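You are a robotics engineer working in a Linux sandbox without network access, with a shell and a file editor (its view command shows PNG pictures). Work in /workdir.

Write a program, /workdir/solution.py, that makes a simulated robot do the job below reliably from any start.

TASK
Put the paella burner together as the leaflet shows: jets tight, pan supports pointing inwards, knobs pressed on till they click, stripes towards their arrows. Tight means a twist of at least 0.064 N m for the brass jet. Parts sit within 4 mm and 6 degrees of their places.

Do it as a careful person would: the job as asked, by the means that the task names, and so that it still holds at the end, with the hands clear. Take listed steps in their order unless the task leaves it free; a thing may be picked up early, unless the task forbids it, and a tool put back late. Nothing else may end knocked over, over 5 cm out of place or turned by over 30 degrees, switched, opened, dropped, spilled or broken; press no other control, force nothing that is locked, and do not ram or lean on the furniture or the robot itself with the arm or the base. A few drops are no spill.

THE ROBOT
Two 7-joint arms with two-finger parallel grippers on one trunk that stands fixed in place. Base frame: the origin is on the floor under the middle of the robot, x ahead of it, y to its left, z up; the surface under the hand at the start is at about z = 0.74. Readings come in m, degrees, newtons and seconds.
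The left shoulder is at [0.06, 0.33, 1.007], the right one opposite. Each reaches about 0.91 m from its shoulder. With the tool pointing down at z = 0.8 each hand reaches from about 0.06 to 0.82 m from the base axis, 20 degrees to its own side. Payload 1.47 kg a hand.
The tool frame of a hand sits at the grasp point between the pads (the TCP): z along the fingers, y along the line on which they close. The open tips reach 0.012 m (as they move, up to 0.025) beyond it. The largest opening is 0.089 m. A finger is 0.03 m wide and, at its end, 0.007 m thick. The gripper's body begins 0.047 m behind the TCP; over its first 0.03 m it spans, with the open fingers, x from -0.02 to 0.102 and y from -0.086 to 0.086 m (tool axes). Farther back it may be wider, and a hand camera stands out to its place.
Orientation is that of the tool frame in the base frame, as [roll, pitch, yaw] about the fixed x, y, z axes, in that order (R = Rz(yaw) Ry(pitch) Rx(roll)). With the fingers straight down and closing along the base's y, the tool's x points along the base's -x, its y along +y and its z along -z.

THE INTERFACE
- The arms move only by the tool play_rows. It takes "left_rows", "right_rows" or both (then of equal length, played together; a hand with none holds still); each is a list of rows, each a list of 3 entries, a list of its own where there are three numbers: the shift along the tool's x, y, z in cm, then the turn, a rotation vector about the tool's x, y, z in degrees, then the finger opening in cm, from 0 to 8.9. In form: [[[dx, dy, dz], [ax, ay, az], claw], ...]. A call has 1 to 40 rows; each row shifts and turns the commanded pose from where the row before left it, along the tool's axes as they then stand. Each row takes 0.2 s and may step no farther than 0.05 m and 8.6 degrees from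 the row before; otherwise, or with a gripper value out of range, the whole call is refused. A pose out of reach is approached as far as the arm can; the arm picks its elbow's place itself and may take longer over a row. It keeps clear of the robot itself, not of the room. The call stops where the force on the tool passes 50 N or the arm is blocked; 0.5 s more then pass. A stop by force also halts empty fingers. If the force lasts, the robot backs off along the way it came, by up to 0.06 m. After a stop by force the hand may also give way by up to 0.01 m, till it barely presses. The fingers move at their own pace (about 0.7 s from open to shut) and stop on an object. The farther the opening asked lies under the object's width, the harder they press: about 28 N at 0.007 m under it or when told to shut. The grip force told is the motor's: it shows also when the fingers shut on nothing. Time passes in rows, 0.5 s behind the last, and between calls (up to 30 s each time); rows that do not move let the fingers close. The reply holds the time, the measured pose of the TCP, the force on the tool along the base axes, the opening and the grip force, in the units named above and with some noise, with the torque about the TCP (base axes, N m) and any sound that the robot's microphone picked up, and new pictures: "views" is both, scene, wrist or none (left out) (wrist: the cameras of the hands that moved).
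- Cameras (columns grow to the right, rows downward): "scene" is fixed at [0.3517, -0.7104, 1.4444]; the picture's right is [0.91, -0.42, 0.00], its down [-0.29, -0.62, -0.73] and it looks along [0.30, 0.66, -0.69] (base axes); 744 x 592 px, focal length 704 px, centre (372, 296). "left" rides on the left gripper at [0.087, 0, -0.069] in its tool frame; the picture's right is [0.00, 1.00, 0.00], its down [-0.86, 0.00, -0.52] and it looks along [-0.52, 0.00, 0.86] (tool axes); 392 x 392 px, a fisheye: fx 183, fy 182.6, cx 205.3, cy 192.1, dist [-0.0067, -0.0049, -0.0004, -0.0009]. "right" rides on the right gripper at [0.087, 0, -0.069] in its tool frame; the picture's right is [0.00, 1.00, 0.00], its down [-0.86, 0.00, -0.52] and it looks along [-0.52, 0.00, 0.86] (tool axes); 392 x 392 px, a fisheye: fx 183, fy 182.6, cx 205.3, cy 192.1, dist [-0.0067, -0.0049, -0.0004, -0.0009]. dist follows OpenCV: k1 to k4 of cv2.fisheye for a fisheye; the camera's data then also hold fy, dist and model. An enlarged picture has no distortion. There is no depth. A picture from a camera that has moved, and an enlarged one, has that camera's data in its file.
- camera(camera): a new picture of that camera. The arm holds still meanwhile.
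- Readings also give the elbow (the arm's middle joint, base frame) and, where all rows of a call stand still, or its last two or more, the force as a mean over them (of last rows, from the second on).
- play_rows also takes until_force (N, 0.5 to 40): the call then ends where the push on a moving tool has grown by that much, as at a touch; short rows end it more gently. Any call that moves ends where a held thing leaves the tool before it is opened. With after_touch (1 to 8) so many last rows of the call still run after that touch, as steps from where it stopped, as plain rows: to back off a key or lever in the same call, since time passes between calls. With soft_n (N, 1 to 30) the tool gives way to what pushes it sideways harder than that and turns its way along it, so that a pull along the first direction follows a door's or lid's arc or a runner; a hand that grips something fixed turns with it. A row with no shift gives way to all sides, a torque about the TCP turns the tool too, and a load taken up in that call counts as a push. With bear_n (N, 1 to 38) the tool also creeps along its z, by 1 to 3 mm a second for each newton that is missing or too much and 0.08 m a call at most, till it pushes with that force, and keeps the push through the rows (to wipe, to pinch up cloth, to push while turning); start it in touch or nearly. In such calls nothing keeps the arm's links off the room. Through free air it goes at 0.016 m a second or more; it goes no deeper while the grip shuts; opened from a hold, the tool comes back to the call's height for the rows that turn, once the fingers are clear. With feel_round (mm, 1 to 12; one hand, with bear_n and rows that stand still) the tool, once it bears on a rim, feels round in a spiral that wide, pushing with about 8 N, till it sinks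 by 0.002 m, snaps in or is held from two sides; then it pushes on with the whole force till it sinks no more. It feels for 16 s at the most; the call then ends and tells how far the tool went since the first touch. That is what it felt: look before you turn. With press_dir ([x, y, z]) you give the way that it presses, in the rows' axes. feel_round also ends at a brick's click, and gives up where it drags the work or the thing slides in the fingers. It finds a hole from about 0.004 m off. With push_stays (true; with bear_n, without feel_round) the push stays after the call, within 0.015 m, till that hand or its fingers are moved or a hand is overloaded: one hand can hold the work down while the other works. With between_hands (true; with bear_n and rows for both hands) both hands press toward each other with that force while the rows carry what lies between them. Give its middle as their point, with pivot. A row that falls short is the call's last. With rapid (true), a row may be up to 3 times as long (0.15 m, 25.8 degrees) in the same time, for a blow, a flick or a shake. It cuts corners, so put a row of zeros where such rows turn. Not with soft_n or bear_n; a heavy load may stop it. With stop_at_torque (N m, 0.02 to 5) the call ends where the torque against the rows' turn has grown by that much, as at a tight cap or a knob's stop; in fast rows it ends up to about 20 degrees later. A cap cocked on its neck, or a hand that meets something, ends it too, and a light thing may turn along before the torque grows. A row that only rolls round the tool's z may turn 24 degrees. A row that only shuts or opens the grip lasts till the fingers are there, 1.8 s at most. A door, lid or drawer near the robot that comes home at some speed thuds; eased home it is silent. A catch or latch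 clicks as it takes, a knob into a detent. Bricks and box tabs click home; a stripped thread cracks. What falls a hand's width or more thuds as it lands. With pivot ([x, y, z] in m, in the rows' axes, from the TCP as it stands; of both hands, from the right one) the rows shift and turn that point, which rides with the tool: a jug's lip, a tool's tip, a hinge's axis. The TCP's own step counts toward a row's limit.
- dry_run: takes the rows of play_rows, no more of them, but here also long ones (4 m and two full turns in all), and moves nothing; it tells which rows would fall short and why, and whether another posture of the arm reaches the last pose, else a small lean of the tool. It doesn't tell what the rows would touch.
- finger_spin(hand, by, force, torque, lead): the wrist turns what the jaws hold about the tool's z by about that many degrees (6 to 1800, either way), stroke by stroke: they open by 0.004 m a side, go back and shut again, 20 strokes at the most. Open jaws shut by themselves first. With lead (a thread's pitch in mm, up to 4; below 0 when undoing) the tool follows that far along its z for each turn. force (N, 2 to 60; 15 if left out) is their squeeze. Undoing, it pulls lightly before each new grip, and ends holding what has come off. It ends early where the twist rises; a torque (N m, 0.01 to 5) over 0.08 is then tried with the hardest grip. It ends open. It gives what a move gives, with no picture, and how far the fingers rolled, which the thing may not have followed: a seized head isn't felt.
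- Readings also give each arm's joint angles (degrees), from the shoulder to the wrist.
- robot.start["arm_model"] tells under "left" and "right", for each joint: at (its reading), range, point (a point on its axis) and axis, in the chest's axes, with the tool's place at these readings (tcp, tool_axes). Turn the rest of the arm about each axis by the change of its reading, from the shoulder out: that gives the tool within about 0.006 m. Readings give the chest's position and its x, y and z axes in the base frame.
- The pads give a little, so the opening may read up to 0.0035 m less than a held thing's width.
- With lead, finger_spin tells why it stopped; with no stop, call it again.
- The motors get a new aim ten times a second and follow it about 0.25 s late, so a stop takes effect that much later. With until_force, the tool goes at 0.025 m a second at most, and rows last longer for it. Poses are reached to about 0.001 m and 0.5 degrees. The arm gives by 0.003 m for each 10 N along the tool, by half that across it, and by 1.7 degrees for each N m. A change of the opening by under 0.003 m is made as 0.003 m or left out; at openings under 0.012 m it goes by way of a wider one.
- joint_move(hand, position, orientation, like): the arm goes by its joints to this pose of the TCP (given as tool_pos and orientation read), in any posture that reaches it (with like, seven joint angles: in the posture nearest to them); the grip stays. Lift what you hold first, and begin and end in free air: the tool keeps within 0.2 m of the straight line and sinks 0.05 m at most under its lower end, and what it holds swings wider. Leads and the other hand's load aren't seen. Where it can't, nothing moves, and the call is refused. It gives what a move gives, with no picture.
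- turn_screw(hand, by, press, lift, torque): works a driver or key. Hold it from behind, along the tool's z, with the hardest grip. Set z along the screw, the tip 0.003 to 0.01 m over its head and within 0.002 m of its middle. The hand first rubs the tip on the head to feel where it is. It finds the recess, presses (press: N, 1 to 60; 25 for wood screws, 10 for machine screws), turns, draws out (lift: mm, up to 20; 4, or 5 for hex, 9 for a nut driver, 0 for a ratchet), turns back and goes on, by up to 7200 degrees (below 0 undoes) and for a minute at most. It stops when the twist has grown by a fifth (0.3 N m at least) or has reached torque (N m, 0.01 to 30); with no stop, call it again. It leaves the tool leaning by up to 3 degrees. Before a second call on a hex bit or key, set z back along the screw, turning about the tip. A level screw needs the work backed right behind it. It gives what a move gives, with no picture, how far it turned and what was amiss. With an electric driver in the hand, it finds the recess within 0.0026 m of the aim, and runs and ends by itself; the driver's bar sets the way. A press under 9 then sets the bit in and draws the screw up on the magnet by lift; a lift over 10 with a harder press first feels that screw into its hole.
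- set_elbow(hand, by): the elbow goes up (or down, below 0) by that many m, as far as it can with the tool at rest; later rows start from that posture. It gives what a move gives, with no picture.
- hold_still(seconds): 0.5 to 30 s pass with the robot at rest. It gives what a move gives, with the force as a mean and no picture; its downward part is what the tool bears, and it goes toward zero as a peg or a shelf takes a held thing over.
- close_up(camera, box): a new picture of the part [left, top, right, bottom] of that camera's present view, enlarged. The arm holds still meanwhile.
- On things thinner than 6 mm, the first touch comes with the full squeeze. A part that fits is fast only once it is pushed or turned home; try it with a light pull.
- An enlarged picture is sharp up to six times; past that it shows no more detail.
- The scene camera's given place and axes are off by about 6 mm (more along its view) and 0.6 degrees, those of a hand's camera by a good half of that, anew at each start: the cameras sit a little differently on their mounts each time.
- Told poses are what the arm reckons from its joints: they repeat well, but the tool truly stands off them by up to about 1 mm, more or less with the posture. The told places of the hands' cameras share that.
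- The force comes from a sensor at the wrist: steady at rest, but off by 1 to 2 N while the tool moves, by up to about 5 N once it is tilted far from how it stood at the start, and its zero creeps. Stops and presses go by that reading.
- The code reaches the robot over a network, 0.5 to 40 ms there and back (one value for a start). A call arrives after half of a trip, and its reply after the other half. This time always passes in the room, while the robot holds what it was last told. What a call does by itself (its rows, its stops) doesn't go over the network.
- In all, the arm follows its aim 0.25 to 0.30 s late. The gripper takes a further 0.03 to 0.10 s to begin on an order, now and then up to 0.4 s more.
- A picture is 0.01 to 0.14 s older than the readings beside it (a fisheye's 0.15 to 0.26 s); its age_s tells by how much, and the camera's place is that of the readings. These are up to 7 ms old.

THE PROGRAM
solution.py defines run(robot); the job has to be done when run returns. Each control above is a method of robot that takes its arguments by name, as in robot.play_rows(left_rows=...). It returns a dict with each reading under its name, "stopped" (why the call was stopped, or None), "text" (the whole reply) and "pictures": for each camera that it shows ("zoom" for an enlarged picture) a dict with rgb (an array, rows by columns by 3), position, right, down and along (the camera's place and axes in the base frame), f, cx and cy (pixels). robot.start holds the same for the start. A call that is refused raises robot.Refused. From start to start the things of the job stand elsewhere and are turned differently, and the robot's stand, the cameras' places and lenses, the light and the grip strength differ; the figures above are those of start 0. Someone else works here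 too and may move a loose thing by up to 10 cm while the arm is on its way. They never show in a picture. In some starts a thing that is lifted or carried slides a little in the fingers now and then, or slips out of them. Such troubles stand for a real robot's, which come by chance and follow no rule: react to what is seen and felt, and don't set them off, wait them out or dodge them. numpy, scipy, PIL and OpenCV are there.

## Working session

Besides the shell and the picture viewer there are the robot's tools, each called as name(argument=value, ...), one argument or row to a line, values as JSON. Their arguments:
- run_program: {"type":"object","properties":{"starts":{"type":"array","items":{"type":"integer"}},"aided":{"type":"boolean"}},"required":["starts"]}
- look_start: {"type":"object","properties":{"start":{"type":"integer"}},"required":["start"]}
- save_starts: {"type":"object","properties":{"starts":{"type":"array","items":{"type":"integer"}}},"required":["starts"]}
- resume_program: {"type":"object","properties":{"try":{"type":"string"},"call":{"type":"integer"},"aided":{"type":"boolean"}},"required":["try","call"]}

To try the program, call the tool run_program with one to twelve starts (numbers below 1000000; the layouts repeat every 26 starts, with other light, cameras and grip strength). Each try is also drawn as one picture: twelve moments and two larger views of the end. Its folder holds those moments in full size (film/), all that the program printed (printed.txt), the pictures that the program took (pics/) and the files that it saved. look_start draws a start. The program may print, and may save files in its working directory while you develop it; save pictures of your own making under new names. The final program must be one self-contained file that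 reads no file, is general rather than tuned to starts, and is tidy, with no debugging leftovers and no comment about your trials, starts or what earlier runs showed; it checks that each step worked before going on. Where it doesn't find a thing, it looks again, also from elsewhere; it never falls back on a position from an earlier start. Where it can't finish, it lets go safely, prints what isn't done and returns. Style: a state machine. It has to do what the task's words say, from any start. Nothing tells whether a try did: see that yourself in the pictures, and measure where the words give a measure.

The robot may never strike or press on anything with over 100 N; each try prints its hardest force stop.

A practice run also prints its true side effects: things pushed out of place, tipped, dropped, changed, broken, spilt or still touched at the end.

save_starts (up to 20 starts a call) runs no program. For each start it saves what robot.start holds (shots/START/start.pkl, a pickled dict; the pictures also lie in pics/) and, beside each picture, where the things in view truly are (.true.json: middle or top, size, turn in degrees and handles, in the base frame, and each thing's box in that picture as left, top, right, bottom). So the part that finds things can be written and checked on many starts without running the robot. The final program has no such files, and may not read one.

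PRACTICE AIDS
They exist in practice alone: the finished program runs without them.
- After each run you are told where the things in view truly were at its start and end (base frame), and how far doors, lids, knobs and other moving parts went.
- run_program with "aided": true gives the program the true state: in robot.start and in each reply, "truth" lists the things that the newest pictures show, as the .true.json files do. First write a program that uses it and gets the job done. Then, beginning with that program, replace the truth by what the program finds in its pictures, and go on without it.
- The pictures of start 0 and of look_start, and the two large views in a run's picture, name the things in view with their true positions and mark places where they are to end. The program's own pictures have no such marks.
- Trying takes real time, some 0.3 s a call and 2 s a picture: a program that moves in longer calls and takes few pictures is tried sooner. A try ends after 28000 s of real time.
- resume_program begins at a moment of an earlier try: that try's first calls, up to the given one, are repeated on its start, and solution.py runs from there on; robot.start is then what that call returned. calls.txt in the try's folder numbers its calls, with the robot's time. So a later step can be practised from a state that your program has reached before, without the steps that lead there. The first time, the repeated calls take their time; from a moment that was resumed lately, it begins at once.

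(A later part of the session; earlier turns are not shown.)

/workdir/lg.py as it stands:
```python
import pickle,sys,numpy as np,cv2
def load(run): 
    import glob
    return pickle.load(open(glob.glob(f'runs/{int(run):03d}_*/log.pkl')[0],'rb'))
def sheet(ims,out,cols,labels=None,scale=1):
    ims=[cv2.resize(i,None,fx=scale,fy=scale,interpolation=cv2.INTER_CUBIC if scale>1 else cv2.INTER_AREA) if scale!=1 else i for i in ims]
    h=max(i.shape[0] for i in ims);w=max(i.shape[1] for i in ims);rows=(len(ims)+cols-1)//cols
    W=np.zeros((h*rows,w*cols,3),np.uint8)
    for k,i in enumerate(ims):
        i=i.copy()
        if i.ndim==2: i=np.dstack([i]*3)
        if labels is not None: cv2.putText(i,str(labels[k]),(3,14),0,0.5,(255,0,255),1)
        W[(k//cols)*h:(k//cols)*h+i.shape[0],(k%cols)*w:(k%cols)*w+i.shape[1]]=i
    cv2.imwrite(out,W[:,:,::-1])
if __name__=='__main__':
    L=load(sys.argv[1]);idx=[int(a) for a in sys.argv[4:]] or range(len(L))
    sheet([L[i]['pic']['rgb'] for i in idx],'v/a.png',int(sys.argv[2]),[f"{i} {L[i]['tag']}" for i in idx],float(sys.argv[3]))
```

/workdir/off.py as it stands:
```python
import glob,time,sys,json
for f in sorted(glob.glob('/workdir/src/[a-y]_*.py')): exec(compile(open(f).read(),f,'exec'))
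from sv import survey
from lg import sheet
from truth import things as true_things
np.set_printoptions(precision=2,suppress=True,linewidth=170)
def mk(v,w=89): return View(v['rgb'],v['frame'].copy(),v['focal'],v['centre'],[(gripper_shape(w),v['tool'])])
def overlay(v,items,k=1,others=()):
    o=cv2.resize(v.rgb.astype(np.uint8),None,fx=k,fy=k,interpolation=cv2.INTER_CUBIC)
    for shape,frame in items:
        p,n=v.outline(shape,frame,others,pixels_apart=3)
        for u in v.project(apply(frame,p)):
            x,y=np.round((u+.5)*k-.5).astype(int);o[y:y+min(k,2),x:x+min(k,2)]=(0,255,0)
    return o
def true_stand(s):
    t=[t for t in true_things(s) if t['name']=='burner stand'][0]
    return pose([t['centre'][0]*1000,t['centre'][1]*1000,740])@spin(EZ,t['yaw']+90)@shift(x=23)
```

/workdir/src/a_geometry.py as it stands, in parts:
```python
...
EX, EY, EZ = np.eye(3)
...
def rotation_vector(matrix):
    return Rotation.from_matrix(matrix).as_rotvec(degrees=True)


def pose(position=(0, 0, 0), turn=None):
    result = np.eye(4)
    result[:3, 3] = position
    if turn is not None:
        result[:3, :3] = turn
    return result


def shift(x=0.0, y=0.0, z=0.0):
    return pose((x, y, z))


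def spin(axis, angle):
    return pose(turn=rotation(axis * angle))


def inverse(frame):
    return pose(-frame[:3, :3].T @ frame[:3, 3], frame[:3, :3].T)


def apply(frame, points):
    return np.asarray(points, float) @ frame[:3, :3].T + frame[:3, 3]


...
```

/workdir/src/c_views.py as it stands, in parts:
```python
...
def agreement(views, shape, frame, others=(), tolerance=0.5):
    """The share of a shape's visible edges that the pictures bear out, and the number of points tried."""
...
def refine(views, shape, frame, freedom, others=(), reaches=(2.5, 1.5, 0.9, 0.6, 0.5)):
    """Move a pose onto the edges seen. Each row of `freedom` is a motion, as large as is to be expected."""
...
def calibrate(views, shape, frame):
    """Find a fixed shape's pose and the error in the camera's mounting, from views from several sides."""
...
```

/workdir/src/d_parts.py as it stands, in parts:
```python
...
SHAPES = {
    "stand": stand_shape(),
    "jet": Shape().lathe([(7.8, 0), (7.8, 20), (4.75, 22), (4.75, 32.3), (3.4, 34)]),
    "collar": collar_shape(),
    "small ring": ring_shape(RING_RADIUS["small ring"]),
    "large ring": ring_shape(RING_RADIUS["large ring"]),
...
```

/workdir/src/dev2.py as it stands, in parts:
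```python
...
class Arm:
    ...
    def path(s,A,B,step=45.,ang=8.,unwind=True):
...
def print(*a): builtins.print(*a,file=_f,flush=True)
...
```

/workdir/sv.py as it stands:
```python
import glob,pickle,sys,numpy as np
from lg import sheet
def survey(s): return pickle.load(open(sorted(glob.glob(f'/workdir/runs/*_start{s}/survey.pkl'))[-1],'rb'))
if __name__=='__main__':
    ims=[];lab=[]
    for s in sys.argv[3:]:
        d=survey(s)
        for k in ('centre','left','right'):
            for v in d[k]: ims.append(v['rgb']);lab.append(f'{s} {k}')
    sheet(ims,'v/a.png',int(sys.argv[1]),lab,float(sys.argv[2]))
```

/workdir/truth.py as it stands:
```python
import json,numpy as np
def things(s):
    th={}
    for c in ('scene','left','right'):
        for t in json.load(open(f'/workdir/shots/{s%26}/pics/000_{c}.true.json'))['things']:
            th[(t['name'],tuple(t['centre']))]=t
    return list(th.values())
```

View /workdir/v/a.png

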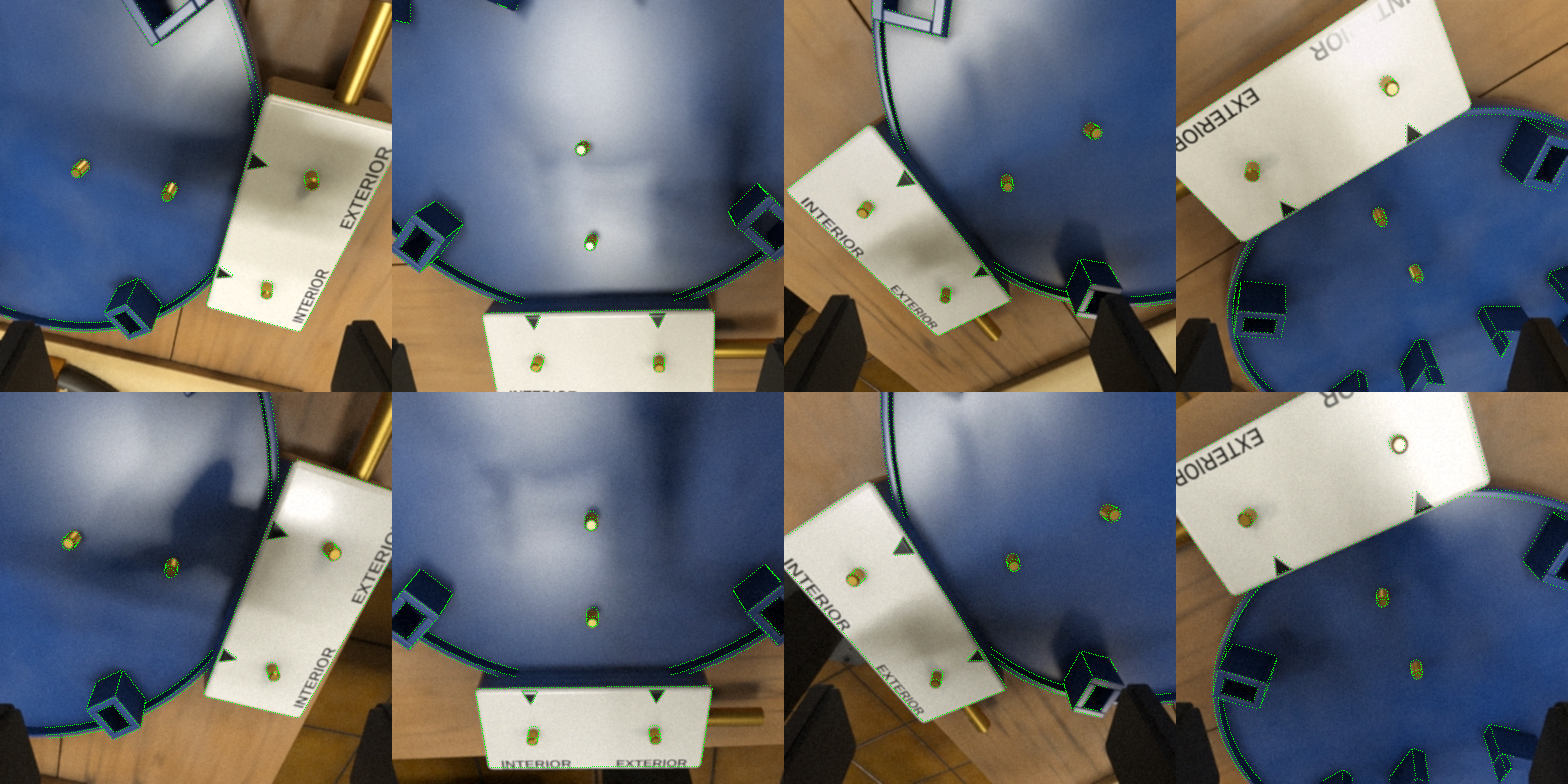

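```bash
cd /workdir; cat > /tmp/t2.py <<'E'
import pickle,glob,numpy as np
np.set_printoptions(precision=2,suppress=True,linewidth=170)
def calls(s):
    f=open(sorted(glob.glob(f'/workdir/runs/*_start{s}/calls.pkl'))[-1],'rb');o=[]
    while 1:
        try:o.append(pickle.load(f))
        except EOFError: return o
for s in range(26):
    C=calls(s);last=None
    for i,(n,k,d) in enumerate(C):
        if n=='close_up':
            side=k['camera']
            if s==0 and last and C[i-1][0]!='close_up' and i<8: print(d.keys(),d['pictures']['zoom'].keys(),d['text'])
            if C[i-1][0]=='play_rows':
                p=d['pictures']['zoom'];prev=C[i-1][2]
                from scipy.spatial.transform import Rotation as R
                T=R.from_euler('xyz',prev[side+'_orientation'],degrees=True).as_matrix()
                cam=np.array(prev[side+'_tool_pos'])*1000+T@[87,0,-69]
                e=np.array(p['position'])*1000-cam
                if np.linalg.norm(e)>1.0: print(s,i,side,e,p.get('age_s'),prev[side+'_joint angles'],d.get(side+'_joint angles'))
E
python /tmp/t2.py
```

```text
0 9 left [0.85 0.31 0.7 ] 0.182 [13.0, 40.7, 29.8, 80.5, -20.8, 64.4, -104.4] None
0 11 left [0.36 0.45 1.05] 0.178 [24.0, 43.4, 15.4, 67.4, -11.3, 70.6, -34.5] None
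0 15 left [0.66 0.05 0.95] 0.178 [43.4, 37.0, -10.3, 81.7, 7.0, 61.4, 111.7] None
0 31 right [-1.29 -0.81 -0.3 ] 0.189 [18.9, 35.0, 12.8, 80.7, -7.9, 65.3, 44.3] None
0 33 right [-1.09 -1.2  -0.25] 0.209 [9.5, 28.9, 23.2, 101.9, -14.2, 51.9, -11.5] None
0 35 right [-0.91 -1.   -0.35] 0.203 [-2.3, 36.7, 40.3, 91.4, -26.1, 61.5, -100.2] None
0 37 right [-1.3  -0.74 -0.26] 0.212 [-25.3, -11.1, 20.3, 125.3, 6.3, 53.5, -8.2] None
0 42 right [-1.35 -0.78 -0.38] 0.211 [-21.5, 15.6, 21.4, 95.8, -6.8, 57.8, 1.7] None
1 10 left [0.43 1.04 1.1 ] 0.218 [4.4, 50.0, 42.6, 71.0, -33.2, 71.0, -99.4] None
1 12 left [0.09 1.36 0.9 ] 0.225 [16.3, 52.5, 27.9, 54.6, -22.3, 77.4, -30.6] None
1 14 left [-0.27  0.91  0.7 ] 0.213 [16.6, 39.4, 21.0, 84.5, -15.5, 59.0, 29.2] None
1 16 left [-0.11  0.49  1.15] 0.212 [30.8, 42.8, 2.4, 71.5, -2.2, 65.9, 117.2] None
1 18 left [-0.3   0.88  0.9 ] 0.231 [-0.4, -2.3, 2.3, 116.9, -0.1, 53.3, 1.9] None
1 23 left [-0.3   0.88  0.8 ] 0.234 [0.0, 23.4, 2.0, 83.6, -1.1, 61.0, 2.1] None
1 30 right [ 0.07 -0.97 -0.3 ] 0.227 [18.2, 40.8, 18.0, 76.4, -12.8, 64.6, 122.7] None
1 32 right [ 0.07 -1.54 -0.3 ] 0.224 [11.8, 49.8, 30.0, 60.1, -23.0, 75.5, 50.0] None
1 34 right [-0.36 -1.48 -0.5 ] 0.222 [-1.8, 43.3, 42.1, 87.2, -31.8, 61.7, -2.1] None
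1 36 right [ 0.53 -1.71 -0.5 ] 0.221 [-4.8, 53.5, 55.3, 74.1, -43.3, 73.8, -94.3] None
1 38 right [-0.25 -1.11 -0.43] 0.248 [-50.3, -2.8, 48.2, 116.3, 2.9, 53.8, -3.6] None
1 43 right [-0.45 -1.19 -0.48] 0.242 [-34.6, 29.9, 45.0, 82.7, -23.8, 64.3, 12.8] None
2 9 left [0.85 0.35 0.8 ] 0.213 [-7.9, 32.7, 34.5, 94.9, -20.8, 58.8, -102.9] None
2 15 left [ 0.9  -0.35  0.65] 0.239 [23.8, 28.4, -2.3, 94.9, 1.5, 56.8, 114.6] None
2 29 right [-1.28  0.2  -0.35] 0.236 [41.1, 40.1, -1.1, 79.6, 0.9, 48.3, 115.3] None
2 31 right [-1.25 -0.11  0.05] 0.217 [30.0, 43.2, 11.5, 71.0, -9.9, 54.5, 45.0] None
2 33 right [-1.24 -0.55 -0.05] 0.231 [27.4, 53.2, 21.1, 60.5, -17.6, 69.3, -12.9] None
2 35 right [-0.89 -0.55 -0.09] 0.21 [12.1, 47.0, 38.8, 78.3, -34.4, 53.7, -97.8] None
2 37 right [-1.15 -0.04 -0.08] 0.241 [-5.2, -1.4, 19.9, 115.6, -3.3, 54.2, 16.3] None
2 42 right [-1.15 -0.1  -0.38] 0.227 [-2.3, 24.6, 18.0, 82.9, -11.4, 62.3, 17.6] None
3 5 left [-0.55  0.77  0.62] 0.215 [12.6, 6.8, 21.7, 106.2, -11.2, 58.1, 39.5] None
3 10 left [-0.1   0.94  0.9 ] 0.22 [-4.4, 18.2, 29.5, 113.3, -11.4, 51.5, -108.2] None
3 12 left [-0.44  1.28  1.  ] 0.23 [6.2, 19.8, 18.3, 104.2, -7.2, 57.1, -35.3] None
3 14 left [-0.43  0.75  0.75] 0.229 [13.2, 13.6, 12.2, 122.5, -4.0, 44.0, 23.8] None
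3 18 left [-0.3   0.82  0.54] 0.2 [6.5, -16.0, -21.5, 129.6, -3.5, 53.9, -13.1] None
3 23 left [-0.4   0.6   0.74] 0.208 [7.4, 9.6, -21.8, 103.1, 7.6, 56.6, -17.4] None
3 32 right [ 0.35 -1.02 -0.4 ] 0.171 [24.0, 53.0, 35.2, 56.3, -28.1, 78.0, 51.6] None
3 34 right [ 0.44 -1.42 -0.05] 0.161 [10.4, 48.2, 47.1, 82.6, -36.8, 65.3, -0.7] None
3 36 right [ 0.9  -1.32 -0.35] 0.176 [9.6, 58.1, 59.7, 69.2, -48.5, 77.7, -93.5] None
3 38 right [ 0.35 -1.   -0.43] 0.158 [-44.9, -27.9, 55.3, 128.4, 24.4, 57.9, -1.7] None
3 43 right [ 0.2  -1.01 -0.16] 0.186 [-44.7, 21.5, 67.7, 101.3, -27.2, 61.0, 30.7] None
4 12 left [-0.38  0.76  1.15] 0.233 [13.4, 41.9, 29.2, 73.5, -20.2, 69.8, -29.4] None
4 14 left [-0.2   0.83  0.65] 0.245 [17.3, 31.9, 21.3, 96.9, -13.9, 53.8, 29.7] None
4 18 left [-0.75  0.98  0.62] 0.22 [9.0, -11.3, -5.4, 126.3, -2.1, 53.1, 4.7] None
4 23 left [-0.55  0.98  0.92] 0.222 [7.9, 13.4, -6.0, 97.6, 1.3, 57.1, 1.6] None
4 30 right [ 0.88 -0.7  -0.2 ] 0.188 [14.9, 32.6, 22.4, 91.0, -13.8, 59.2, 124.1] None
4 34 right [ 0.48 -0.85 -0.4 ] 0.176 [-7.6, 37.0, 47.0, 99.9, -31.1, 57.2, -1.0] None
4 36 right [ 0.85 -0.97 -0.25] 0.175 [-12.7, 48.8, 61.8, 88.5, -44.8, 70.4, -90.6] None
4 38 right [ 0.4  -0.98 -0.4 ] 0.172 [-66.1, -22.7, 57.4, 125.3, 24.7, 57.2, -20.6] None
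5 10 left [0.75 0.78 0.75] 0.215 [-8.9, 26.3, 47.5, 108.8, -23.6, 55.1, -99.8] None
5 12 left [0.56 0.95 0.85] 0.221 [4.1, 24.7, 33.1, 100.7, -15.4, 59.1, -30.0] None
5 14 left [0.61 0.65 0.85] 0.237 [11.8, 17.8, 25.0, 117.9, -10.6, 46.4, 28.5] None
5 18 left [0.4  0.6  0.75] 0.23 [7.4, -25.8, -10.2, 138.8, -4.8, 54.4, 0.0] None
5 30 right [-0.93 -0.65 -0.45] 0.169 [14.9, 28.2, 29.7, 99.5, -16.6, 56.6, 126.7] None
5 32 right [-0.88 -0.76 -0.2 ] 0.175 [4.5, 34.7, 42.0, 90.0, -24.7, 64.8, 54.8] None
5 34 right [-0.81 -1.55 -0.34] 0.171 [-8.5, 35.6, 55.0, 107.2, -35.1, 56.3, 2.6] None
5 36 right [-0.28 -1.14 -0.4 ] 0.172 [-13.8, 48.5, 69.3, 97.2, -48.1, 69.5, -86.6] None
5 38 right [-0.95 -1.11 -0.08] 0.175 [-118.1, 38.3, 133.9, 136.3, -34.6, 64.2, 33.0] None
5 43 right [-1.15 -1.33 -0.33] 0.178 [-84.3, 8.6, 91.9, 114.1, -12.3, 54.6, 13.1] None
6 11 left [-0.43  0.93  0.45] 0.216 [-35.3, 37.4, 69.6, 104.9, -38.4, 65.8, -14.3] None
6 13 left [-0.29  0.76  0.75] 0.216 [-35.1, 24.7, 62.8, 123.3, -29.7, 48.7, 42.2] None
6 22 left [-0.55  0.94  0.72] 0.236 [-31.1, 5.1, 17.5, 108.3, 1.4, 55.1, -14.4] None
6 33 right [ 0.16 -1.1  -0.2 ] 0.16 [12.3, 47.2, 45.4, 83.0, -35.3, 64.4, -1.0] None
6 35 right [ 0.83 -1.03 -0.1 ] 0.162 [11.0, 57.7, 58.8, 69.1, -47.6, 77.4, -94.0] None
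6 37 right [-0.2  -1.15 -0.06] 0.173 [-36.9, -33.1, 49.1, 133.1, 26.0, 59.9, -1.3] None
6 42 right [-0.1  -1.16 -0.15] 0.179 [-50.5, 15.0, 72.0, 107.1, -22.1, 58.1, 29.6] None
7 5 left [-0.75  0.96  0.67] 0.189 [13.1, 6.6, 21.0, 106.3, -10.5, 58.0, 39.0] None
7 10 left [-0.2   0.76  0.66] 0.186 [10.3, 49.7, 35.6, 67.8, -28.4, 70.9, -102.6] None
7 12 left [-0.54  0.71  0.65] 0.206 [12.6, 35.4, 23.8, 86.2, -17.5, 50.0, -29.6] None
7 14 left [-0.94  0.64  0.7 ] 0.205 [24.1, 39.9, 12.5, 82.0, -9.6, 59.0, 26.1] None
7 32 right [ 0.55 -0.81 -0.35] 0.231 [10.4, 48.5, 29.8, 62.5, -22.9, 74.4, 50.2] None
7 36 right [ 1.   -0.99 -0.15] 0.227 [-6.5, 52.6, 55.2, 75.6, -42.8, 73.2, -94.3] None
8 9 left [1.04 0.35 0.9 ] 0.192 [-0.8, 13.2, 31.0, 119.9, -8.9, 49.1, -109.8] None
8 29 right [-1.63  1.36 -2.84] 0.189 [20.3, 33.5, 31.1, 92.1, -18.9, 59.8, 127.5] None
8 31 right [-3.   -0.38 -3.  ] 0.186 [10.1, 40.8, 44.7, 82.6, -29.7, 68.6, 56.6] None
8 33 right [-1.73 -2.14 -2.6 ] 0.172 [-1.2, 41.2, 55.7, 100.3, -39.0, 60.2, 3.9] None
8 35 right [ 0.55 -0.9  -2.7 ] 0.202 [-4.2, 53.0, 68.6, 89.4, -50.8, 73.3, -87.1] None
8 37 right [-2.25 -0.25 -2.93] 0.184 [-110.0, 39.0, 134.6, 136.8, -36.1, 65.4, 42.2] None
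8 42 right [-2.35 -0.47 -3.08] 0.191 [-82.4, 11.2, 97.3, 115.0, -16.9, 55.6, 21.9] None
9 5 left [-0.35  0.98  0.87] 0.201 [4.8, 7.0, 29.7, 106.4, -11.8, 58.2, 39.5] None
9 10 left [0.17 1.07 0.8 ] 0.21 [-10.7, 39.5, 40.5, 87.2, -27.5, 63.8, -99.5] None
9 12 left [0.11 1.28 1.1 ] 0.189 [1.9, 39.8, 25.6, 75.7, -17.4, 68.3, -30.9] None
9 14 left [-0.36  0.76  0.9 ] 0.201 [6.3, 29.9, 17.8, 99.0, -11.2, 52.5, 28.1] None
9 16 left [0.32 0.56 1.15] 0.191 [20.8, 32.5, 0.6, 88.4, -0.2, 59.2, 116.0] None
9 18 left [-0.55  0.75  0.92] 0.192 [-10.4, 2.8, -3.5, 110.7, 3.8, 54.8, -15.9] None
9 23 left [-0.15  0.85  0.62] 0.186 [-9.3, 28.8, -2.5, 75.3, 4.0, 64.1, -12.8] None
9 30 right [ 0.09 -1.3  -0.36] 0.209 [31.8, 44.3, 10.7, 73.6, -9.9, 51.1, 120.9] None
9 32 right [-0.44 -1.39 -0.41] 0.188 [23.9, 49.6, 22.2, 62.1, -19.6, 59.2, 48.7] None
9 34 right [ 0.   -1.84 -0.5 ] 0.201 [24.4, 59.5, 29.0, 51.7, -25.8, 74.0, -10.9] None
9 36 right [ 0.34 -1.36 -0.68] 0.202 [9.4, 53.4, 45.9, 71.3, -42.0, 58.9, -95.8] None
9 38 right [-0.15 -1.48 -0.58] 0.212 [-15.6, 3.3, 30.7, 110.8, -5.5, 54.8, 17.6] None
9 43 right [-0.25 -1.39 -0.48] 0.202 [-8.7, 31.7, 29.3, 74.6, -20.0, 66.3, 21.9] None
10 9 left [ 0.73 -0.1   0.76] 0.161 [-6.5, 31.7, 32.5, 95.4, -19.7, 58.5, -103.4] None
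10 11 left [0.25 0.28 1.  ] 0.189 [6.2, 33.6, 18.4, 83.9, -11.3, 64.5, -33.3] None
10 15 left [ 0.56 -0.71  1.  ] 0.178 [26.8, 27.7, -5.9, 96.0, 3.4, 56.3, 113.8] None
10 29 right [-1.1   0.22 -0.11] 0.18 [41.0, 39.7, -0.6, 80.4, 0.2, 48.0, 115.6] None
10 31 right [-1.03  0.08  0.01] 0.163 [29.7, 43.1, 12.2, 71.3, -10.1, 54.3, 45.1] None
10 37 right [-1.55  0.19 -0.03] 0.166 [-6.0, -1.8, 20.8, 116.1, -2.7, 54.1, 16.0] None
10 42 right [-1.4   0.15 -0.3 ] 0.172 [-2.6, 24.3, 18.7, 83.4, -11.9, 62.1, 18.5] None
11 5 left [-0.85  0.12  0.82] 0.188 [5.3, 7.1, 29.4, 106.3, -12.2, 58.2, 40.0] None
11 12 left [-0.97  0.18  0.72] 0.203 [6.1, 40.0, 33.1, 82.0, -26.2, 53.4, -25.8] None
11 14 left [-0.95 -0.16  0.65] 0.196 [17.3, 42.7, 21.2, 79.2, -16.2, 60.7, 29.7] None
11 18 left [-1.05 -0.12  0.47] 0.192 [-1.6, 0.6, 5.0, 113.5, -1.0, 53.7, 4.0] None
11 30 right [ 1.05  0.76 -0.25] 0.181 [18.4, 43.0, 16.6, 72.8, -12.3, 65.8, 122.2] None
11 36 right [ 1.41  0.32 -0.05] 0.164 [-3.7, 54.6, 53.7, 70.5, -42.7, 74.9, -95.4] None
12 10 left [0.57 0.6  0.96] 0.241 [-3.7, 30.0, 34.8, 98.7, -20.1, 57.5, -103.0] None
12 12 left [0.7  0.62 0.65] 0.223 [8.6, 31.1, 20.8, 88.1, -11.8, 63.2, -33.0] None
12 16 left [0.6  0.26 0.9 ] 0.222 [29.7, 25.6, -2.8, 99.3, 1.1, 55.2, 115.1] None
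12 30 right [-1.07 -0.72  0.1 ] 0.2 [25.6, 44.6, 21.3, 71.4, -16.4, 66.8, 124.1] None
12 32 right [-1.35 -0.94 -0.4 ] 0.179 [20.5, 53.4, 32.5, 54.4, -26.1, 78.2, 50.5] None
12 34 right [-1.   -1.14  0.  ] 0.181 [6.8, 47.2, 44.6, 82.5, -34.8, 64.6, -1.4] None
12 36 right [-0.66 -1.11 -0.4 ] 0.179 [5.4, 57.6, 57.8, 68.4, -46.9, 77.2, -94.3] None
12 38 right [-1.15 -0.98 -0.23] 0.185 [-48.1, -17.3, 54.0, 124.1, 15.1, 54.8, -1.3] None
12 43 right [-1.35 -1.16 -0.18] 0.185 [-38.4, 24.3, 56.5, 94.2, -25.9, 61.8, 23.9] None
13 5 left [-0.8   0.48  0.85] 0.232 [23.4, 5.7, 10.4, 107.2, -9.2, 57.2, 38.1] None
13 10 left [0.22 1.06 0.6 ] 0.218 [7.3, 19.1, 21.1, 110.4, -8.9, 51.9, -109.9] None
13 12 left [-0.73  1.08  1.25] 0.204 [19.1, 21.6, 7.9, 100.8, -3.1, 57.9, -38.1] None
13 14 left [-0.83  0.84  0.7 ] 0.223 [26.8, 15.7, 1.9, 119.1, -0.6, 45.1, 21.5] None
13 16 left [-0.34  0.74  0.9 ] 0.207 [36.7, 18.3, -8.8, 110.4, 3.3, 51.6, 113.5] None
13 18 left [-0.8   0.61  0.64] 0.21 [23.7, -20.9, -31.9, 131.7, -11.3, 54.9, -1.8] None
13 23 left [-0.85  0.41  0.77] 0.215 [25.1, 8.5, -36.0, 105.8, 8.3, 55.5, -14.3] None
13 31 right [ 1.11 -0.75 -0.3 ] 0.23 [23.8, 39.0, 25.5, 81.7, -17.7, 63.2, 125.8] None
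13 33 right [ 0.28 -1.03 -0.45] 0.227 [16.9, 46.7, 36.8, 68.6, -27.2, 73.2, 53.3] None
13 35 right [ 0.98 -1.3  -0.35] 0.236 [2.8, 44.3, 50.5, 91.5, -37.6, 62.3, 1.4] None
13 37 right [ 1.3  -1.24 -0.25] 0.254 [1.3, 54.8, 62.3, 78.8, -48.3, 74.8, -91.1] None
13 39 right [ 0.75 -0.6  -0.28] 0.229 [-107.8, 29.3, 128.8, 130.1, -31.1, 60.9, 35.9] None
13 44 right [ 0.75 -1.14 -0.13] 0.234 [-107.2, -18.8, 109.1, 104.6, 19.6, 58.2, -4.1] None
14 5 left [-1.15 -0.7   0.92] 0.249 [4.7, 6.9, 29.7, 106.2, -11.7, 58.2, 39.9] None
14 10 left [-0.43 -0.53  1.1 ] 0.232 [-14.7, 27.9, 40.3, 103.7, -21.6, 56.2, -101.8] None
14 14 left [-0.68 -0.93  0.8 ] 0.243 [6.1, 20.4, 17.2, 113.4, -8.1, 47.3, 26.5] None
14 16 left [-0.66 -1.18  0.55] 0.232 [19.5, 22.3, 2.9, 104.1, -1.4, 53.7, 117.1] None
14 18 left [-0.8 -0.6  0.7] 0.219 [-3.7, -7.2, -12.0, 121.9, 2.3, 53.5, -16.9] None
14 23 left [-1.05 -0.94  0.82] 0.238 [-3.3, 17.9, -10.7, 91.7, 7.0, 59.2, -15.7] None
14 30 right [ 0.73  1.89 -0.35] 0.238 [41.5, 54.3, 2.3, 51.7, -2.0, 74.2, 116.5] None
14 32 right [ 0.11  1.52 -0.51] 0.24 [29.5, 39.7, 14.6, 77.2, -11.8, 52.4, 46.4] None
14 34 right [ 0.36  1.07 -0.4 ] 0.221 [26.5, 49.2, 24.2, 68.9, -19.8, 65.9, -11.1] None
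14 36 right [ 0.77  1.55 -0.5 ] 0.224 [24.8, 59.2, 36.6, 50.2, -31.3, 78.3, -104.0] None
14 38 right [ 0.2   1.35 -0.5 ] 0.221 [-1.9, -6.3, 18.4, 120.8, -1.6, 53.5, 17.2] None
14 43 right [ 0.1   1.24 -0.4 ] 0.223 [-3.3, 19.3, 20.1, 90.6, -11.1, 59.8, 19.9] None
15 6 left [ 0.6  -0.09  0.84] 0.22 [4.9, 6.7, 29.7, 106.3, -11.6, 58.3, 39.5] None
15 13 left [0.67 0.31 0.85] 0.215 [8.9, 39.1, 28.9, 78.0, -19.1, 67.7, -29.5] None
15 17 left [ 0.97 -0.47  0.8 ] 0.211 [28.0, 31.4, 3.7, 90.2, -2.0, 58.4, 117.1] None
15 31 right [-1.31 -0.28 -0.55] 0.2 [20.1, 39.1, 21.0, 80.4, -14.6, 63.1, 123.8] None
15 33 right [-1.81 -0.2  -0.35] 0.22 [12.6, 46.6, 33.1, 67.1, -24.5, 73.1, 51.7] None
15 35 right [-1.6  -0.32 -0.2 ] 0.216 [-0.2, 42.4, 44.9, 90.5, -32.9, 61.0, -1.1] None
15 37 right [-1.17 -0.5  -0.25] 0.22 [-4.0, 53.6, 59.5, 77.9, -45.8, 73.9, -92.3] None
15 39 right [-1.55 -0.25 -0.43] 0.204 [-57.7, -18.4, 55.6, 124.1, 19.0, 55.4, -11.4] None
15 44 right [-1.6  -0.42 -0.36] 0.197 [-45.6, 26.0, 59.2, 93.7, -27.2, 62.4, 19.2] None
16 9 left [ 0.92 -0.09  0.8 ] 0.192 [4.2, 32.8, 19.0, 90.0, -11.8, 59.1, -108.7] None
16 13 left [ 0.56 -0.19  0.9 ] 0.195 [23.8, 27.9, -3.2, 100.4, 2.0, 51.9, 19.4] None
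16 15 left [ 0.83 -0.93  0.9 ] 0.179 [35.7, 33.0, -18.6, 89.6, 11.4, 59.3, 109.0] None
16 22 left [ 0.4 -0.7  0.6] 0.203 [8.9, 25.8, -26.5, 82.6, 15.9, 62.9, -20.0] None
16 29 right [-1.41  0.8  -0.38] 0.204 [38.5, 43.6, 1.4, 73.7, -1.4, 50.5, 116.5] None
16 31 right [-1.54  0.56 -0.31] 0.199 [29.1, 48.9, 13.7, 61.5, -11.9, 59.1, 45.3] None
16 33 right [-1.36  0.08 -0.25] 0.195 [28.4, 58.7, 21.7, 50.7, -19.6, 73.5, -13.1] None
16 35 right [-0.98  0.31 -0.25] 0.22 [14.3, 49.9, 37.1, 72.2, -33.4, 55.7, -99.2] None
16 37 right [-1.5   0.62 -0.2 ] 0.204 [-4.9, -2.3, 20.9, 116.8, -3.1, 53.8, 17.7] None
16 42 right [-1.5   0.12 -0.6 ] 0.197 [-1.8, 24.8, 18.7, 82.6, -12.1, 62.4, 19.2] None
17 4 left [-0.75  0.67  0.62] 0.181 [12.4, 6.5, 21.9, 106.4, -10.9, 58.0, 39.1] None
17 9 left [-0.6   0.99  0.8 ] 0.157 [-2.2, 36.8, 33.7, 88.3, -22.2, 61.8, -102.6] None
17 11 left [-0.7   0.83  1.05] 0.175 [9.6, 38.4, 19.3, 76.3, -12.4, 67.5, -33.4] None
17 13 left [-0.85  0.64  0.95] 0.16 [17.3, 28.9, 9.6, 99.5, -6.3, 51.9, 25.1] None
17 15 left [-0.36  0.6   1.3 ] 0.179 [30.5, 32.4, -6.6, 88.8, 4.1, 59.1, 113.3] None
17 17 left [-0.95  0.57  0.92] 0.174 [3.9, -2.2, -13.5, 116.6, 1.6, 53.6, -10.2] None
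17 22 left [-0.9   0.56  0.84] 0.165 [1.8, 24.0, -12.2, 82.9, 8.0, 62.0, -12.0] None
17 29 right [ 1.33 -0.45 -0.5 ] 0.175 [31.6, 52.9, 11.5, 54.6, -9.4, 73.2, 119.7] None
17 31 right [ 0.76 -0.97 -0.71] 0.184 [18.4, 41.2, 23.8, 76.9, -19.0, 53.9, 49.9] None
17 33 right [ 1.09 -1.34 -0.35] 0.159 [15.1, 50.1, 33.5, 71.1, -27.5, 66.3, -7.0] None
17 35 right [ 1.51 -1.21 -0.25] 0.177 [15.6, 60.7, 45.7, 51.8, -39.1, 79.9, -101.2] None
17 37 right [ 0.7  -0.76 -0.5 ] 0.173 [-22.8, -1.6, 33.3, 115.4, -2.0, 54.2, 11.7] None
17 42 right [ 0.75 -1.18 -0.48] 0.175 [-16.4, 27.5, 32.9, 81.9, -18.9, 63.5, 18.7] None
18 5 left [-1.1   0.04  0.64] 0.208 [12.2, 6.2, 21.9, 106.6, -10.2, 57.9, 38.5] None
18 12 left [-0.68  0.33  0.7 ] 0.199 [10.5, 40.4, 19.1, 72.9, -12.9, 69.0, -33.4] None
18 14 left [-1.31  0.4   0.9 ] 0.206 [17.3, 30.1, 9.5, 97.6, -5.8, 52.4, 24.5] None
18 18 left [-1.05  0.22  0.92] 0.201 [4.0, -0.7, -12.7, 115.2, 2.1, 53.6, -9.9] None
18 23 left [-1.15 -0.06  0.37] 0.228 [2.0, 24.9, -11.4, 81.6, 7.2, 61.9, -10.7] None
18 30 right [ 1.05  0.48 -0.04] 0.212 [28.4, 54.8, 17.4, 52.0, -14.5, 74.7, 121.5] None
18 32 right [ 0.89 -0.16 -0.68] 0.234 [12.8, 43.7, 32.0, 75.4, -26.3, 55.7, 53.3] None
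18 34 right [ 1.   -0.06 -0.3 ] 0.232 [11.5, 53.9, 40.8, 68.3, -34.3, 69.6, -4.2] None
18 36 right [ 1.45 -0.23 -0.15] 0.232 [15.2, 63.1, 49.2, 48.8, -42.9, 82.1, -100.9] None
19 9 left [ 0.96 -0.3   0.4 ] 0.206 [-6.9, 19.6, 31.5, 111.9, -12.9, 51.9, -106.9] None
19 15 left [ 0.37 -1.18  0.35] 0.177 [22.5, 17.0, 1.8, 112.1, -0.5, 50.9, 116.4] None
19 29 right [-1.12  1.18 -0.24] 0.232 [42.4, 44.7, 2.7, 68.1, -1.8, 67.0, 116.8] None
19 31 right [-0.93  1.15 -0.2 ] 0.22 [34.3, 51.4, 13.9, 53.1, -11.2, 76.4, 44.2] None
19 33 right [-1.09  0.77 -0.24] 0.218 [25.3, 42.5, 24.8, 80.6, -18.9, 61.4, -10.0] None
19 35 right [-0.4  0.9 -0.3] 0.237 [19.2, 52.0, 40.7, 66.1, -32.6, 72.9, -100.6] None
19 37 right [-1.    0.83 -0.15] 0.234 [-10.2, -14.9, 26.4, 128.2, 4.0, 53.5, 13.9] None
19 42 right [-1.35  1.06 -0.33] 0.238 [-10.4, 11.9, 26.7, 100.8, -9.8, 57.4, 19.8] None
20 10 left [0.12 0.77 0.9 ] 0.21 [0.7, 39.7, 31.0, 82.5, -21.5, 63.5, -103.8] None
20 12 left [-0.28  0.91  0.85] 0.186 [12.8, 42.7, 16.4, 68.7, -11.9, 70.3, -33.8] None
20 14 left [-0.46  0.48  0.75] 0.209 [19.3, 32.2, 6.9, 93.9, -4.5, 54.3, 23.4] None
20 32 right [-0.09 -1.07 -0.31] 0.191 [13.2, 45.7, 31.9, 72.0, -27.0, 57.3, 53.4] None
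20 34 right [-0.08 -1.26 -0.45] 0.181 [12.3, 55.6, 40.4, 64.7, -34.3, 70.9, -5.5] None
20 36 right [ 0.42 -1.3  -0.21] 0.184 [-2.4, 53.4, 56.4, 80.0, -50.7, 59.6, -90.1] None
20 38 right [-0.4  -0.95 -0.35] 0.187 [-38.6, 1.3, 48.0, 113.5, -3.7, 53.5, 11.3] None
20 43 right [-0.15 -1.44 -0.13] 0.201 [-23.0, 34.1, 43.5, 76.2, -27.4, 67.5, 21.3] None
21 5 left [-0.9  -0.3   0.99] 0.16 [23.4, 6.4, 10.3, 106.2, -9.0, 58.0, 38.0] None
21 14 left [-0.9  -0.57  0.65] 0.17 [26.9, 21.4, 1.0, 110.7, -0.7, 47.9, 21.3] None
21 16 left [-0.48 -0.87  0.65] 0.166 [38.4, 24.9, -12.3, 101.0, 6.5, 54.9, 111.6] None
21 18 left [-1.2  -0.28  0.95] 0.176 [22.6, -13.5, -29.6, 126.6, -6.2, 53.0, -4.0] None
21 23 left [-1.3  -0.3   0.54] 0.171 [20.0, 15.3, -30.7, 97.3, 11.1, 58.1, -13.8] None
21 31 right [ 0.88  0.2  -0.85] 0.211 [24.8, 43.2, 22.5, 73.7, -16.7, 66.3, 124.5] None
21 33 right [ 1.32  1.08 -0.85] 0.227 [18.5, 50.9, 34.1, 59.9, -26.4, 76.1, 51.6] None
21 35 right [ 1.21  1.38 -1.1 ] 0.221 [5.5, 46.3, 45.8, 84.9, -35.1, 63.8, -1.2] None
21 37 right [-0.11  1.52 -0.95] 0.23 [3.4, 56.9, 59.8, 71.8, -47.9, 76.5, -92.9] None
21 39 right [ 1.65  1.08 -0.78] 0.219 [-50.0, -19.9, 54.9, 124.9, 18.0, 55.8, -3.6] None
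21 44 right [ 1.55  1.05 -0.58] 0.208 [-42.4, 24.1, 60.6, 96.2, -27.2, 61.7, 24.6] None
22 5 left [-1.    0.39  0.79] 0.191 [4.2, 7.1, 30.4, 106.2, -11.8, 58.3, 39.8] None
22 10 left [-0.7  0.5  0.9] 0.171 [0.1, 41.8, 46.7, 87.2, -32.6, 65.2, -97.0] None
22 12 left [-0.76  0.76  0.6 ] 0.19 [11.5, 41.1, 33.0, 76.2, -22.6, 69.1, -27.7] None
22 14 left [-0.75  0.58  1.05] 0.2 [16.6, 30.9, 23.3, 98.9, -14.9, 53.1, 30.3] None
22 18 left [-0.5   0.55  0.69] 0.199 [7.4, -13.7, -2.8, 128.4, -2.0, 53.6, 5.9] None
22 23 left [-0.95  0.47  0.63] 0.186 [6.4, 10.9, -3.4, 100.8, 0.0, 55.9, 2.8] None
22 30 right [ 1.02 -0.43 -0.2 ] 0.184 [13.1, 30.0, 23.9, 95.4, -13.7, 57.4, 124.4] None
22 32 right [ 0.88 -0.59 -0.15] 0.194 [3.5, 36.8, 35.8, 84.2, -22.5, 66.4, 53.1] None
22 34 right [ 0.94 -0.97 -0.35] 0.193 [-9.3, 34.5, 47.7, 104.0, -30.9, 55.3, -0.5] None
22 36 right [ 1.31 -0.75  0.05] 0.183 [-15.3, 46.6, 62.7, 92.8, -43.9, 68.6, -89.8] None
23 5 left [0.7  0.03 0.84] 0.171 [4.6, 7.0, 29.9, 106.2, -11.8, 58.3, 39.7] None
23 10 left [1.28 0.04 0.8 ] 0.163 [-10.5, 31.3, 43.5, 100.5, -25.1, 58.3, -99.4] None
23 12 left [0.83 0.38 1.  ] 0.154 [2.7, 30.9, 28.7, 90.5, -15.8, 62.8, -30.4] None
23 14 left [ 0.88 -0.06  0.8 ] 0.154 [10.0, 22.4, 19.5, 110.8, -10.0, 48.3, 27.9] None
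23 16 left [ 0.91 -0.36  0.95] 0.185 [23.8, 24.3, 4.5, 101.3, -2.1, 54.4, 117.1] None
23 23 left [ 1.   -0.13  0.84] 0.177 [2.2, 13.5, -10.6, 97.5, 4.8, 57.5, -10.2] None
23 30 right [-1.65  0.19 -0.25] 0.214 [23.5, 42.9, 24.0, 74.8, -17.6, 65.8, 124.8] None
23 32 right [-2.06 -0.28 -0.4 ] 0.216 [19.3, 50.8, 33.0, 59.3, -25.9, 76.5, 51.6] None
23 34 right [-1.68 -0.61 -0.35] 0.206 [4.8, 46.6, 46.9, 85.3, -36.2, 64.1, -0.3] None
23 36 right [-1.23 -0.36  0.05] 0.217 [3.0, 57.0, 60.2, 72.1, -48.1, 76.6, -93.1] None
23 38 right [-1.75 -0.53 -0.27] 0.221 [-51.0, -22.7, 55.7, 126.1, 20.9, 56.1, -5.7] None
23 43 right [-1.55  0.16 -0.23] 0.216 [-43.5, 24.0, 62.0, 96.8, -27.2, 61.9, 25.6] None
24 5 left [-0.85 -0.86  0.82] 0.223 [14.3, 6.3, 19.9, 106.6, -10.6, 58.1, 38.7] None
24 10 left [-0.61 -0.59  0.7 ] 0.225 [-0.8, 20.4, 30.4, 110.6, -12.9, 52.5, -107.3] None
24 14 left [-0.87 -0.76  0.75] 0.203 [17.7, 15.6, 11.9, 119.7, -4.6, 45.0, 24.0] None
24 16 left [-0.33 -1.29  1.1 ] 0.22 [28.4, 17.7, 0.6, 111.0, -0.3, 51.2, 116.1] None
24 18 left [-0.8  -0.57  0.94] 0.195 [12.2, -19.9, -20.6, 132.7, -6.4, 54.3, -4.5] None
24 23 left [-1.1  -0.61  0.7 ] 0.207 [13.5, 6.4, -22.3, 107.0, 5.1, 55.1, -11.1] None
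24 30 right [ 0.8   1.55 -0.25] 0.215 [23.4, 38.1, 26.0, 83.0, -17.5, 62.9, 125.9] None
24 32 right [ 0.05  1.51 -0.4 ] 0.207 [15.2, 44.8, 37.8, 72.1, -27.2, 71.7, 53.7] None
24 34 right [ 0.36  1.02 -0.45] 0.184 [2.3, 44.0, 50.9, 92.3, -37.8, 62.1, 1.8] None
24 36 right [ 0.92  1.04 -0.25] 0.215 [0.3, 54.3, 63.1, 80.5, -48.4, 74.5, -90.7] None
24 38 right [ 0.25  1.24 -0.63] 0.184 [-109.4, 29.8, 129.9, 130.8, -31.4, 60.9, 35.8] None
24 43 right [ 0.3   1.62 -0.46] 0.196 [-107.3, -17.0, 109.6, 105.9, 17.9, 57.3, -3.5] None
25 9 left [ 1.   -0.36  0.8 ] 0.195 [-4.1, 31.3, 49.4, 103.6, -27.7, 58.0, -97.7] None
25 11 left [ 0.8  -0.15  0.9 ] 0.199 [8.9, 29.2, 34.2, 94.8, -17.9, 61.7, -28.5] None
25 13 left [ 0.44 -0.71  1.15] 0.213 [16.2, 21.2, 25.5, 113.4, -12.0, 47.9, 29.1] None
25 15 left [ 0.55 -0.89  0.75] 0.194 [28.2, 22.4, 12.9, 104.8, -6.1, 53.3, 119.6] None
25 17 left [ 0.45 -0.54  1.02] 0.208 [13.2, -27.9, -7.3, 140.1, -6.1, 55.8, 9.4] None
25 29 right [-1.24  0.5  -0.36] 0.201 [25.4, 19.3, 12.9, 109.7, -6.1, 51.6, 120.2] None
25 31 right [-1.25  0.59 -0.45] 0.205 [14.6, 22.4, 22.0, 101.4, -9.5, 57.9, 46.1] None
25 33 right [-1.47  0.1  -0.4 ] 0.209 [6.6, 18.9, 30.7, 117.5, -13.2, 47.0, -11.7] None
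25 35 right [-0.89  0.52 -0.15] 0.213 [-4.2, 25.0, 44.1, 108.9, -21.3, 54.7, -101.0] None
25 37 right [-1.85  0.3  -0.43] 0.217 [-32.1, -30.5, 25.3, 139.8, 17.2, 57.4, -16.6] None
25 42 right [-1.95  0.2  -0.38] 0.198 [-35.7, -2.5, 33.2, 116.5, 2.4, 53.6, -3.7] None
```

```bash
cd /workdir; cat > /tmp/t2.py <<'E'
import sys; sys.path.insert(0,'/workdir')
from off import *
import pickle
A=[];B=[];W=[]
for s in map(int,sys.argv[1:]):
    d=survey(s);S=true_stand(s);o={}
    for side in('left','right'):
        V=[mk(v) for v in d['cal'+side]]
        rel=[inverse(v['tool'])@v['frame'] for v in d['cal'+side]]
        rv=np.array([rotation_vector(rel[0][:3,:3].T@r[:3,:3]) for r in rel])
        F0,m0=pickle.load(open(f'/workdir/v/cal{s}.pkl','rb'))[side]
        M=pose(np.mean([r[:3,3] for r in rel],0),rel[1][:3,:3])
        for v,w in zip(V,d['cal'+side]): v.frame=pose(apply(w['tool'],M[:3,3]),w['frame'][:3,:3])
        F,m=calibrate(V,SHAPES['stand'],S@shift(2,-2)@spin(EZ,.5))
        ag=[round(agreement([v],SHAPES['stand'],F)[0],2) for v in V]
        c=lambda F:(apply(F,[-23,0,0])-apply(S,[-23,0,0]))[:2]
        A.append(c(F0));B.append(c(F));W.append(abs(rv).max())
        if min(ag)<.6: print(s,side,ag,rv)
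print('picture-told rms',np.sqrt(np.mean(np.square(A),0)),'tool-derived rms',np.sqrt(np.mean(np.square(B),0)),'rot spread',np.median(W),max(W))
A=np.array(A);B=np.array(B);print('L-R',np.sqrt(np.mean((A[::2]-A[1::2])**2,0)),np.sqrt(np.mean((B[::2]-B[1::2])**2,0)),'slope',((A-B)*B).sum()/((A-B)**2).sum())
E
(python /tmp/t2.py $(seq 0 12) > /tmp/o1 &  python /tmp/t2.py $(seq 13 25) > /tmp/o2; wait); sleep 1; cat /tmp/o1 /tmp/o2 | sed 's/  */ /g'; python - <<'E'
import pickle,glob,numpy as np
f=open(sorted(glob.glob('/workdir/runs/*_start17/calls.pkl'))[-1],'rb');C=[]
while 1:
    try:C.append(pickle.load(f))
    except EOFError: break
print({k:v for k,v in C[29][2]['pictures']['zoom'].items() if k!='rgb'}); print([k for k in C[29][2]], C[29][2]['text'])
for i in (27,28): print(C[i][0],len(C[i][1].get('right_rows',[])),np.round(C[i][1]['right_rows'][-5:][0][0],2),C[i][2]['time'],C[i][2]['right_tool_pos'],C[i][2]['right_orientation'],C[i][2]['right_joint angles'],C[i][2]['text'][-200:])
E
```

```text
picture-told rms [0.81 0.98] tool-derived rms [0.4 0.77] rot spread 0.12298205256512079 0.2578634596138972
L-R [1.36 1.71] [0.4 1.13] slope -0.05591780958002645
14 left [0.83, 0.78, 0.93, 0.5] [[ 0. 0. 0. ]
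 [-0.02 -0.13 -0.11]
 [ 0.01 -0.2 -0.11]
 [ 0.08 -0.08 -0.08]]
17 right [0.37, 0.9, 0.87, 0.77] [[ 0. 0. 0. ]
 [-0.03 -0.02 -0.06]
 [ 0.07 -0.03 -0.01]
 [ 0.02 -0. -0. ]]
picture-told rms [1. 1.07] tool-derived rms [0.48 0.72] rot spread 0.1181770520374127 0.23430091964855507
L-R [1.8 1.82] [0.64 0.87] slope 0.007724972183814846
{'position': array([0.6269, 0.0047, 0.9395]), 'right': array([-0.9791, -0.2034, -0.0015]), 'down': array([-0.1744,  0.8358,  0.5206]), 'along': array([-0.1047,  0.5099, -0.8538]), 'f': 389.7, 'cx': 196.7, 'cy': 255.1, 'age_s': 0.175}
['stopped', 'text', '2.13 times; it has an f, cx and cy of its own', 'truth', 'pictures'] 2.13 times; it has an f, cx and cy of its ownTraceback (most recent call last):
  File "<stdin>", line 7, in <module>
KeyError: 'right_rows'
```

```bash
cd /workdir; sed -i "s/v.frame=pose(apply(w\['tool'\],M\[:3,3\]),w\['frame'\]\[:3,:3\])/v.frame=w['tool']@M/" /tmp/t2.py; (python /tmp/t2.py $(seq 0 12) > /tmp/o1 &  python /tmp/t2.py $(seq 13 25) > /tmp/o2; wait); sleep 1; grep -v '^ \[' /tmp/o1 /tmp/o2 -h| sed 's/  */ /g'; python - <<'E'
import pickle,glob,numpy as np
def calls(s):
    f=open(sorted(glob.glob(f'/workdir/runs/*_start{s}/calls.pkl'))[-1],'rb');C=[]
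    while 1:
        try:C.append(pickle.load(f))
        except EOFError: return C
for s,i,side in ((17,28,'right'),(17,30,'right'),(14,15,'left'),(14,13,'left')):
    n,k,d=calls(s)[i];r=k[side+'_rows']
    print(s,n,len(r),[np.round(x[0]+x[1],1).tolist() for x in r[-5:]],d['time'],d[side+'_tool_pos'],d[side+'_orientation'],d['text'][-120:].replace('\n','|'))
E
python - <<'E'
import sys; sys.path.insert(0,'/workdir')
from off import *
import pickle
for s,side,i in ((17,'right',0),(14,'left',3)):
    d=survey(s);F,m=pickle.load(open(f'/workdir/v/cal{s}.pkl','rb'))[side]
    v=mk(d['cal'+side][i]);v.frame=v.frame@m
    G=refine([v],SHAPES['stand'],F,np.diag([3,3,3,1,1,1.]),reaches=(4,3,2,1,.6,.5))
    # equivalent camera motion, in tool frame
    T=d['cal'+side][i]['tool'];D=inverse(T)@F@inverse(G)@T
    print(s,agreement([v],SHAPES['stand'],G),'tool moved by',D[:3,3],rotation_vector(D[:3,:3]))
E
```

```text
picture-told rms [0.81 0.98] tool-derived rms [0.39 0.8 ] rot spread 0.12298205256512079 0.2578634596138972
L-R [1.36 1.71] [0.38 1.05] slope -0.09298139005083793
17 right [0.45, 0.9, 0.86, 0.75] [[ 0. 0. 0. ]
picture-told rms [1. 1.07] tool-derived rms [0.55 0.73] rot spread 0.1181770520374127 0.23430091964855507
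L-R [1.8 1.82] [0.61 0.96] slope -0.051602969326556794
17 play_rows 16 [[-2.7, -3.2, 1.1, -0.0, -0.0, 6.1], [-3.0, -2.9, 1.1, -0.0, -0.0, 6.1], [-1.3, -1.0, 0.4, -0.0, -0.0, 2.4], [0.0, 0.0, 0.0, 0.0, 0.0, 0.0], [0.0, 0.0, 0.0, 0.0, 0.0, 0.0]] 44.2 [0.608, 0.0906, 0.8713] [-179.9, 0.2, -78.3] of: [60.0, -310.0]|chest position: [0.0, -0.0001, 1.007]|chest axes: [[1.0, 0.0, 0.0], [0.0, 1.0, 0.0], [0.0, 0.0, 1.0]]
17 play_rows 16 [[0.3, 0.1, -0.2, 0.9, 0.7, -6.8], [0.2, 0.2, -0.2, 0.8, 0.8, -6.8], [0.1, 0.1, -0.1, 0.3, 0.3, -2.7], [0.0, 0.0, 0.0, 0.0, 0.0, 0.0], [0.0, 0.0, 0.0, 0.0, 0.0, 0.0]] 48.0 [0.6259, 0.0658, 0.8946] [-172.3, -8.9, -5.5] f: [140.0, -240.0]|chest position: [0.0, -0.0001, 1.007]|chest axes: [[1.0, 0.0, 0.0], [0.0, 1.0, 0.0], [0.0, 0.0, 1.0]]
14 play_rows 17 [[-0.0, 0.3, -0.0, -0.0, 0.0, -8.1], [-0.1, 0.2, -0.0, 0.0, 0.0, -8.1], [-0.0, 0.1, -0.0, -0.0, 0.0, -3.2], [0.0, 0.0, 0.0, 0.0, 0.0, 0.0], [0.0, 0.0, 0.0, 0.0, 0.0, 0.0]] 31.9 [0.5763, 0.1205, 0.8705] [-179.9, -0.1, 94.0] : [330.0, -60.0]|chest position: [-0.0, -0.0001, 1.0069]|chest axes: [[1.0, 0.0, 0.0], [0.0, 1.0, 0.0], [0.0, 0.0, 1.0]]
14 play_rows 13 [[-0.3, 0.0, 0.2, 0.0, 0.0, -3.0], [0.0, 0.0, 1.3, 0.0, 0.0, -0.0], [0.0, 0.0, 1.3, 0.0, 0.0, 0.0], [0.0, 0.0, 0.0, 0.0, 0.0, 0.0], [0.0, 0.0, 0.0, 0.0, 0.0, 0.0]] 27.9 [0.548, 0.1317, 0.8418] [180.0, 0.0, -1.3]  [230.0, -160.0]|chest position: [-0.0, -0.0001, 1.0069]|chest axes: [[1.0, 0.0, 0.0], [0.0, 1.0, 0.0], [0.0, 0.0, 1.0]]
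17 (0.8183306055646481, 611) tool moved by [-1.09 -0.19 -0.49] [ 0.01  0.03 -0.11]
14 (0.8344709897610921, 586) tool moved by [ 1.04  0.25 -0.  ] [0.04 0.2  0.12]
```

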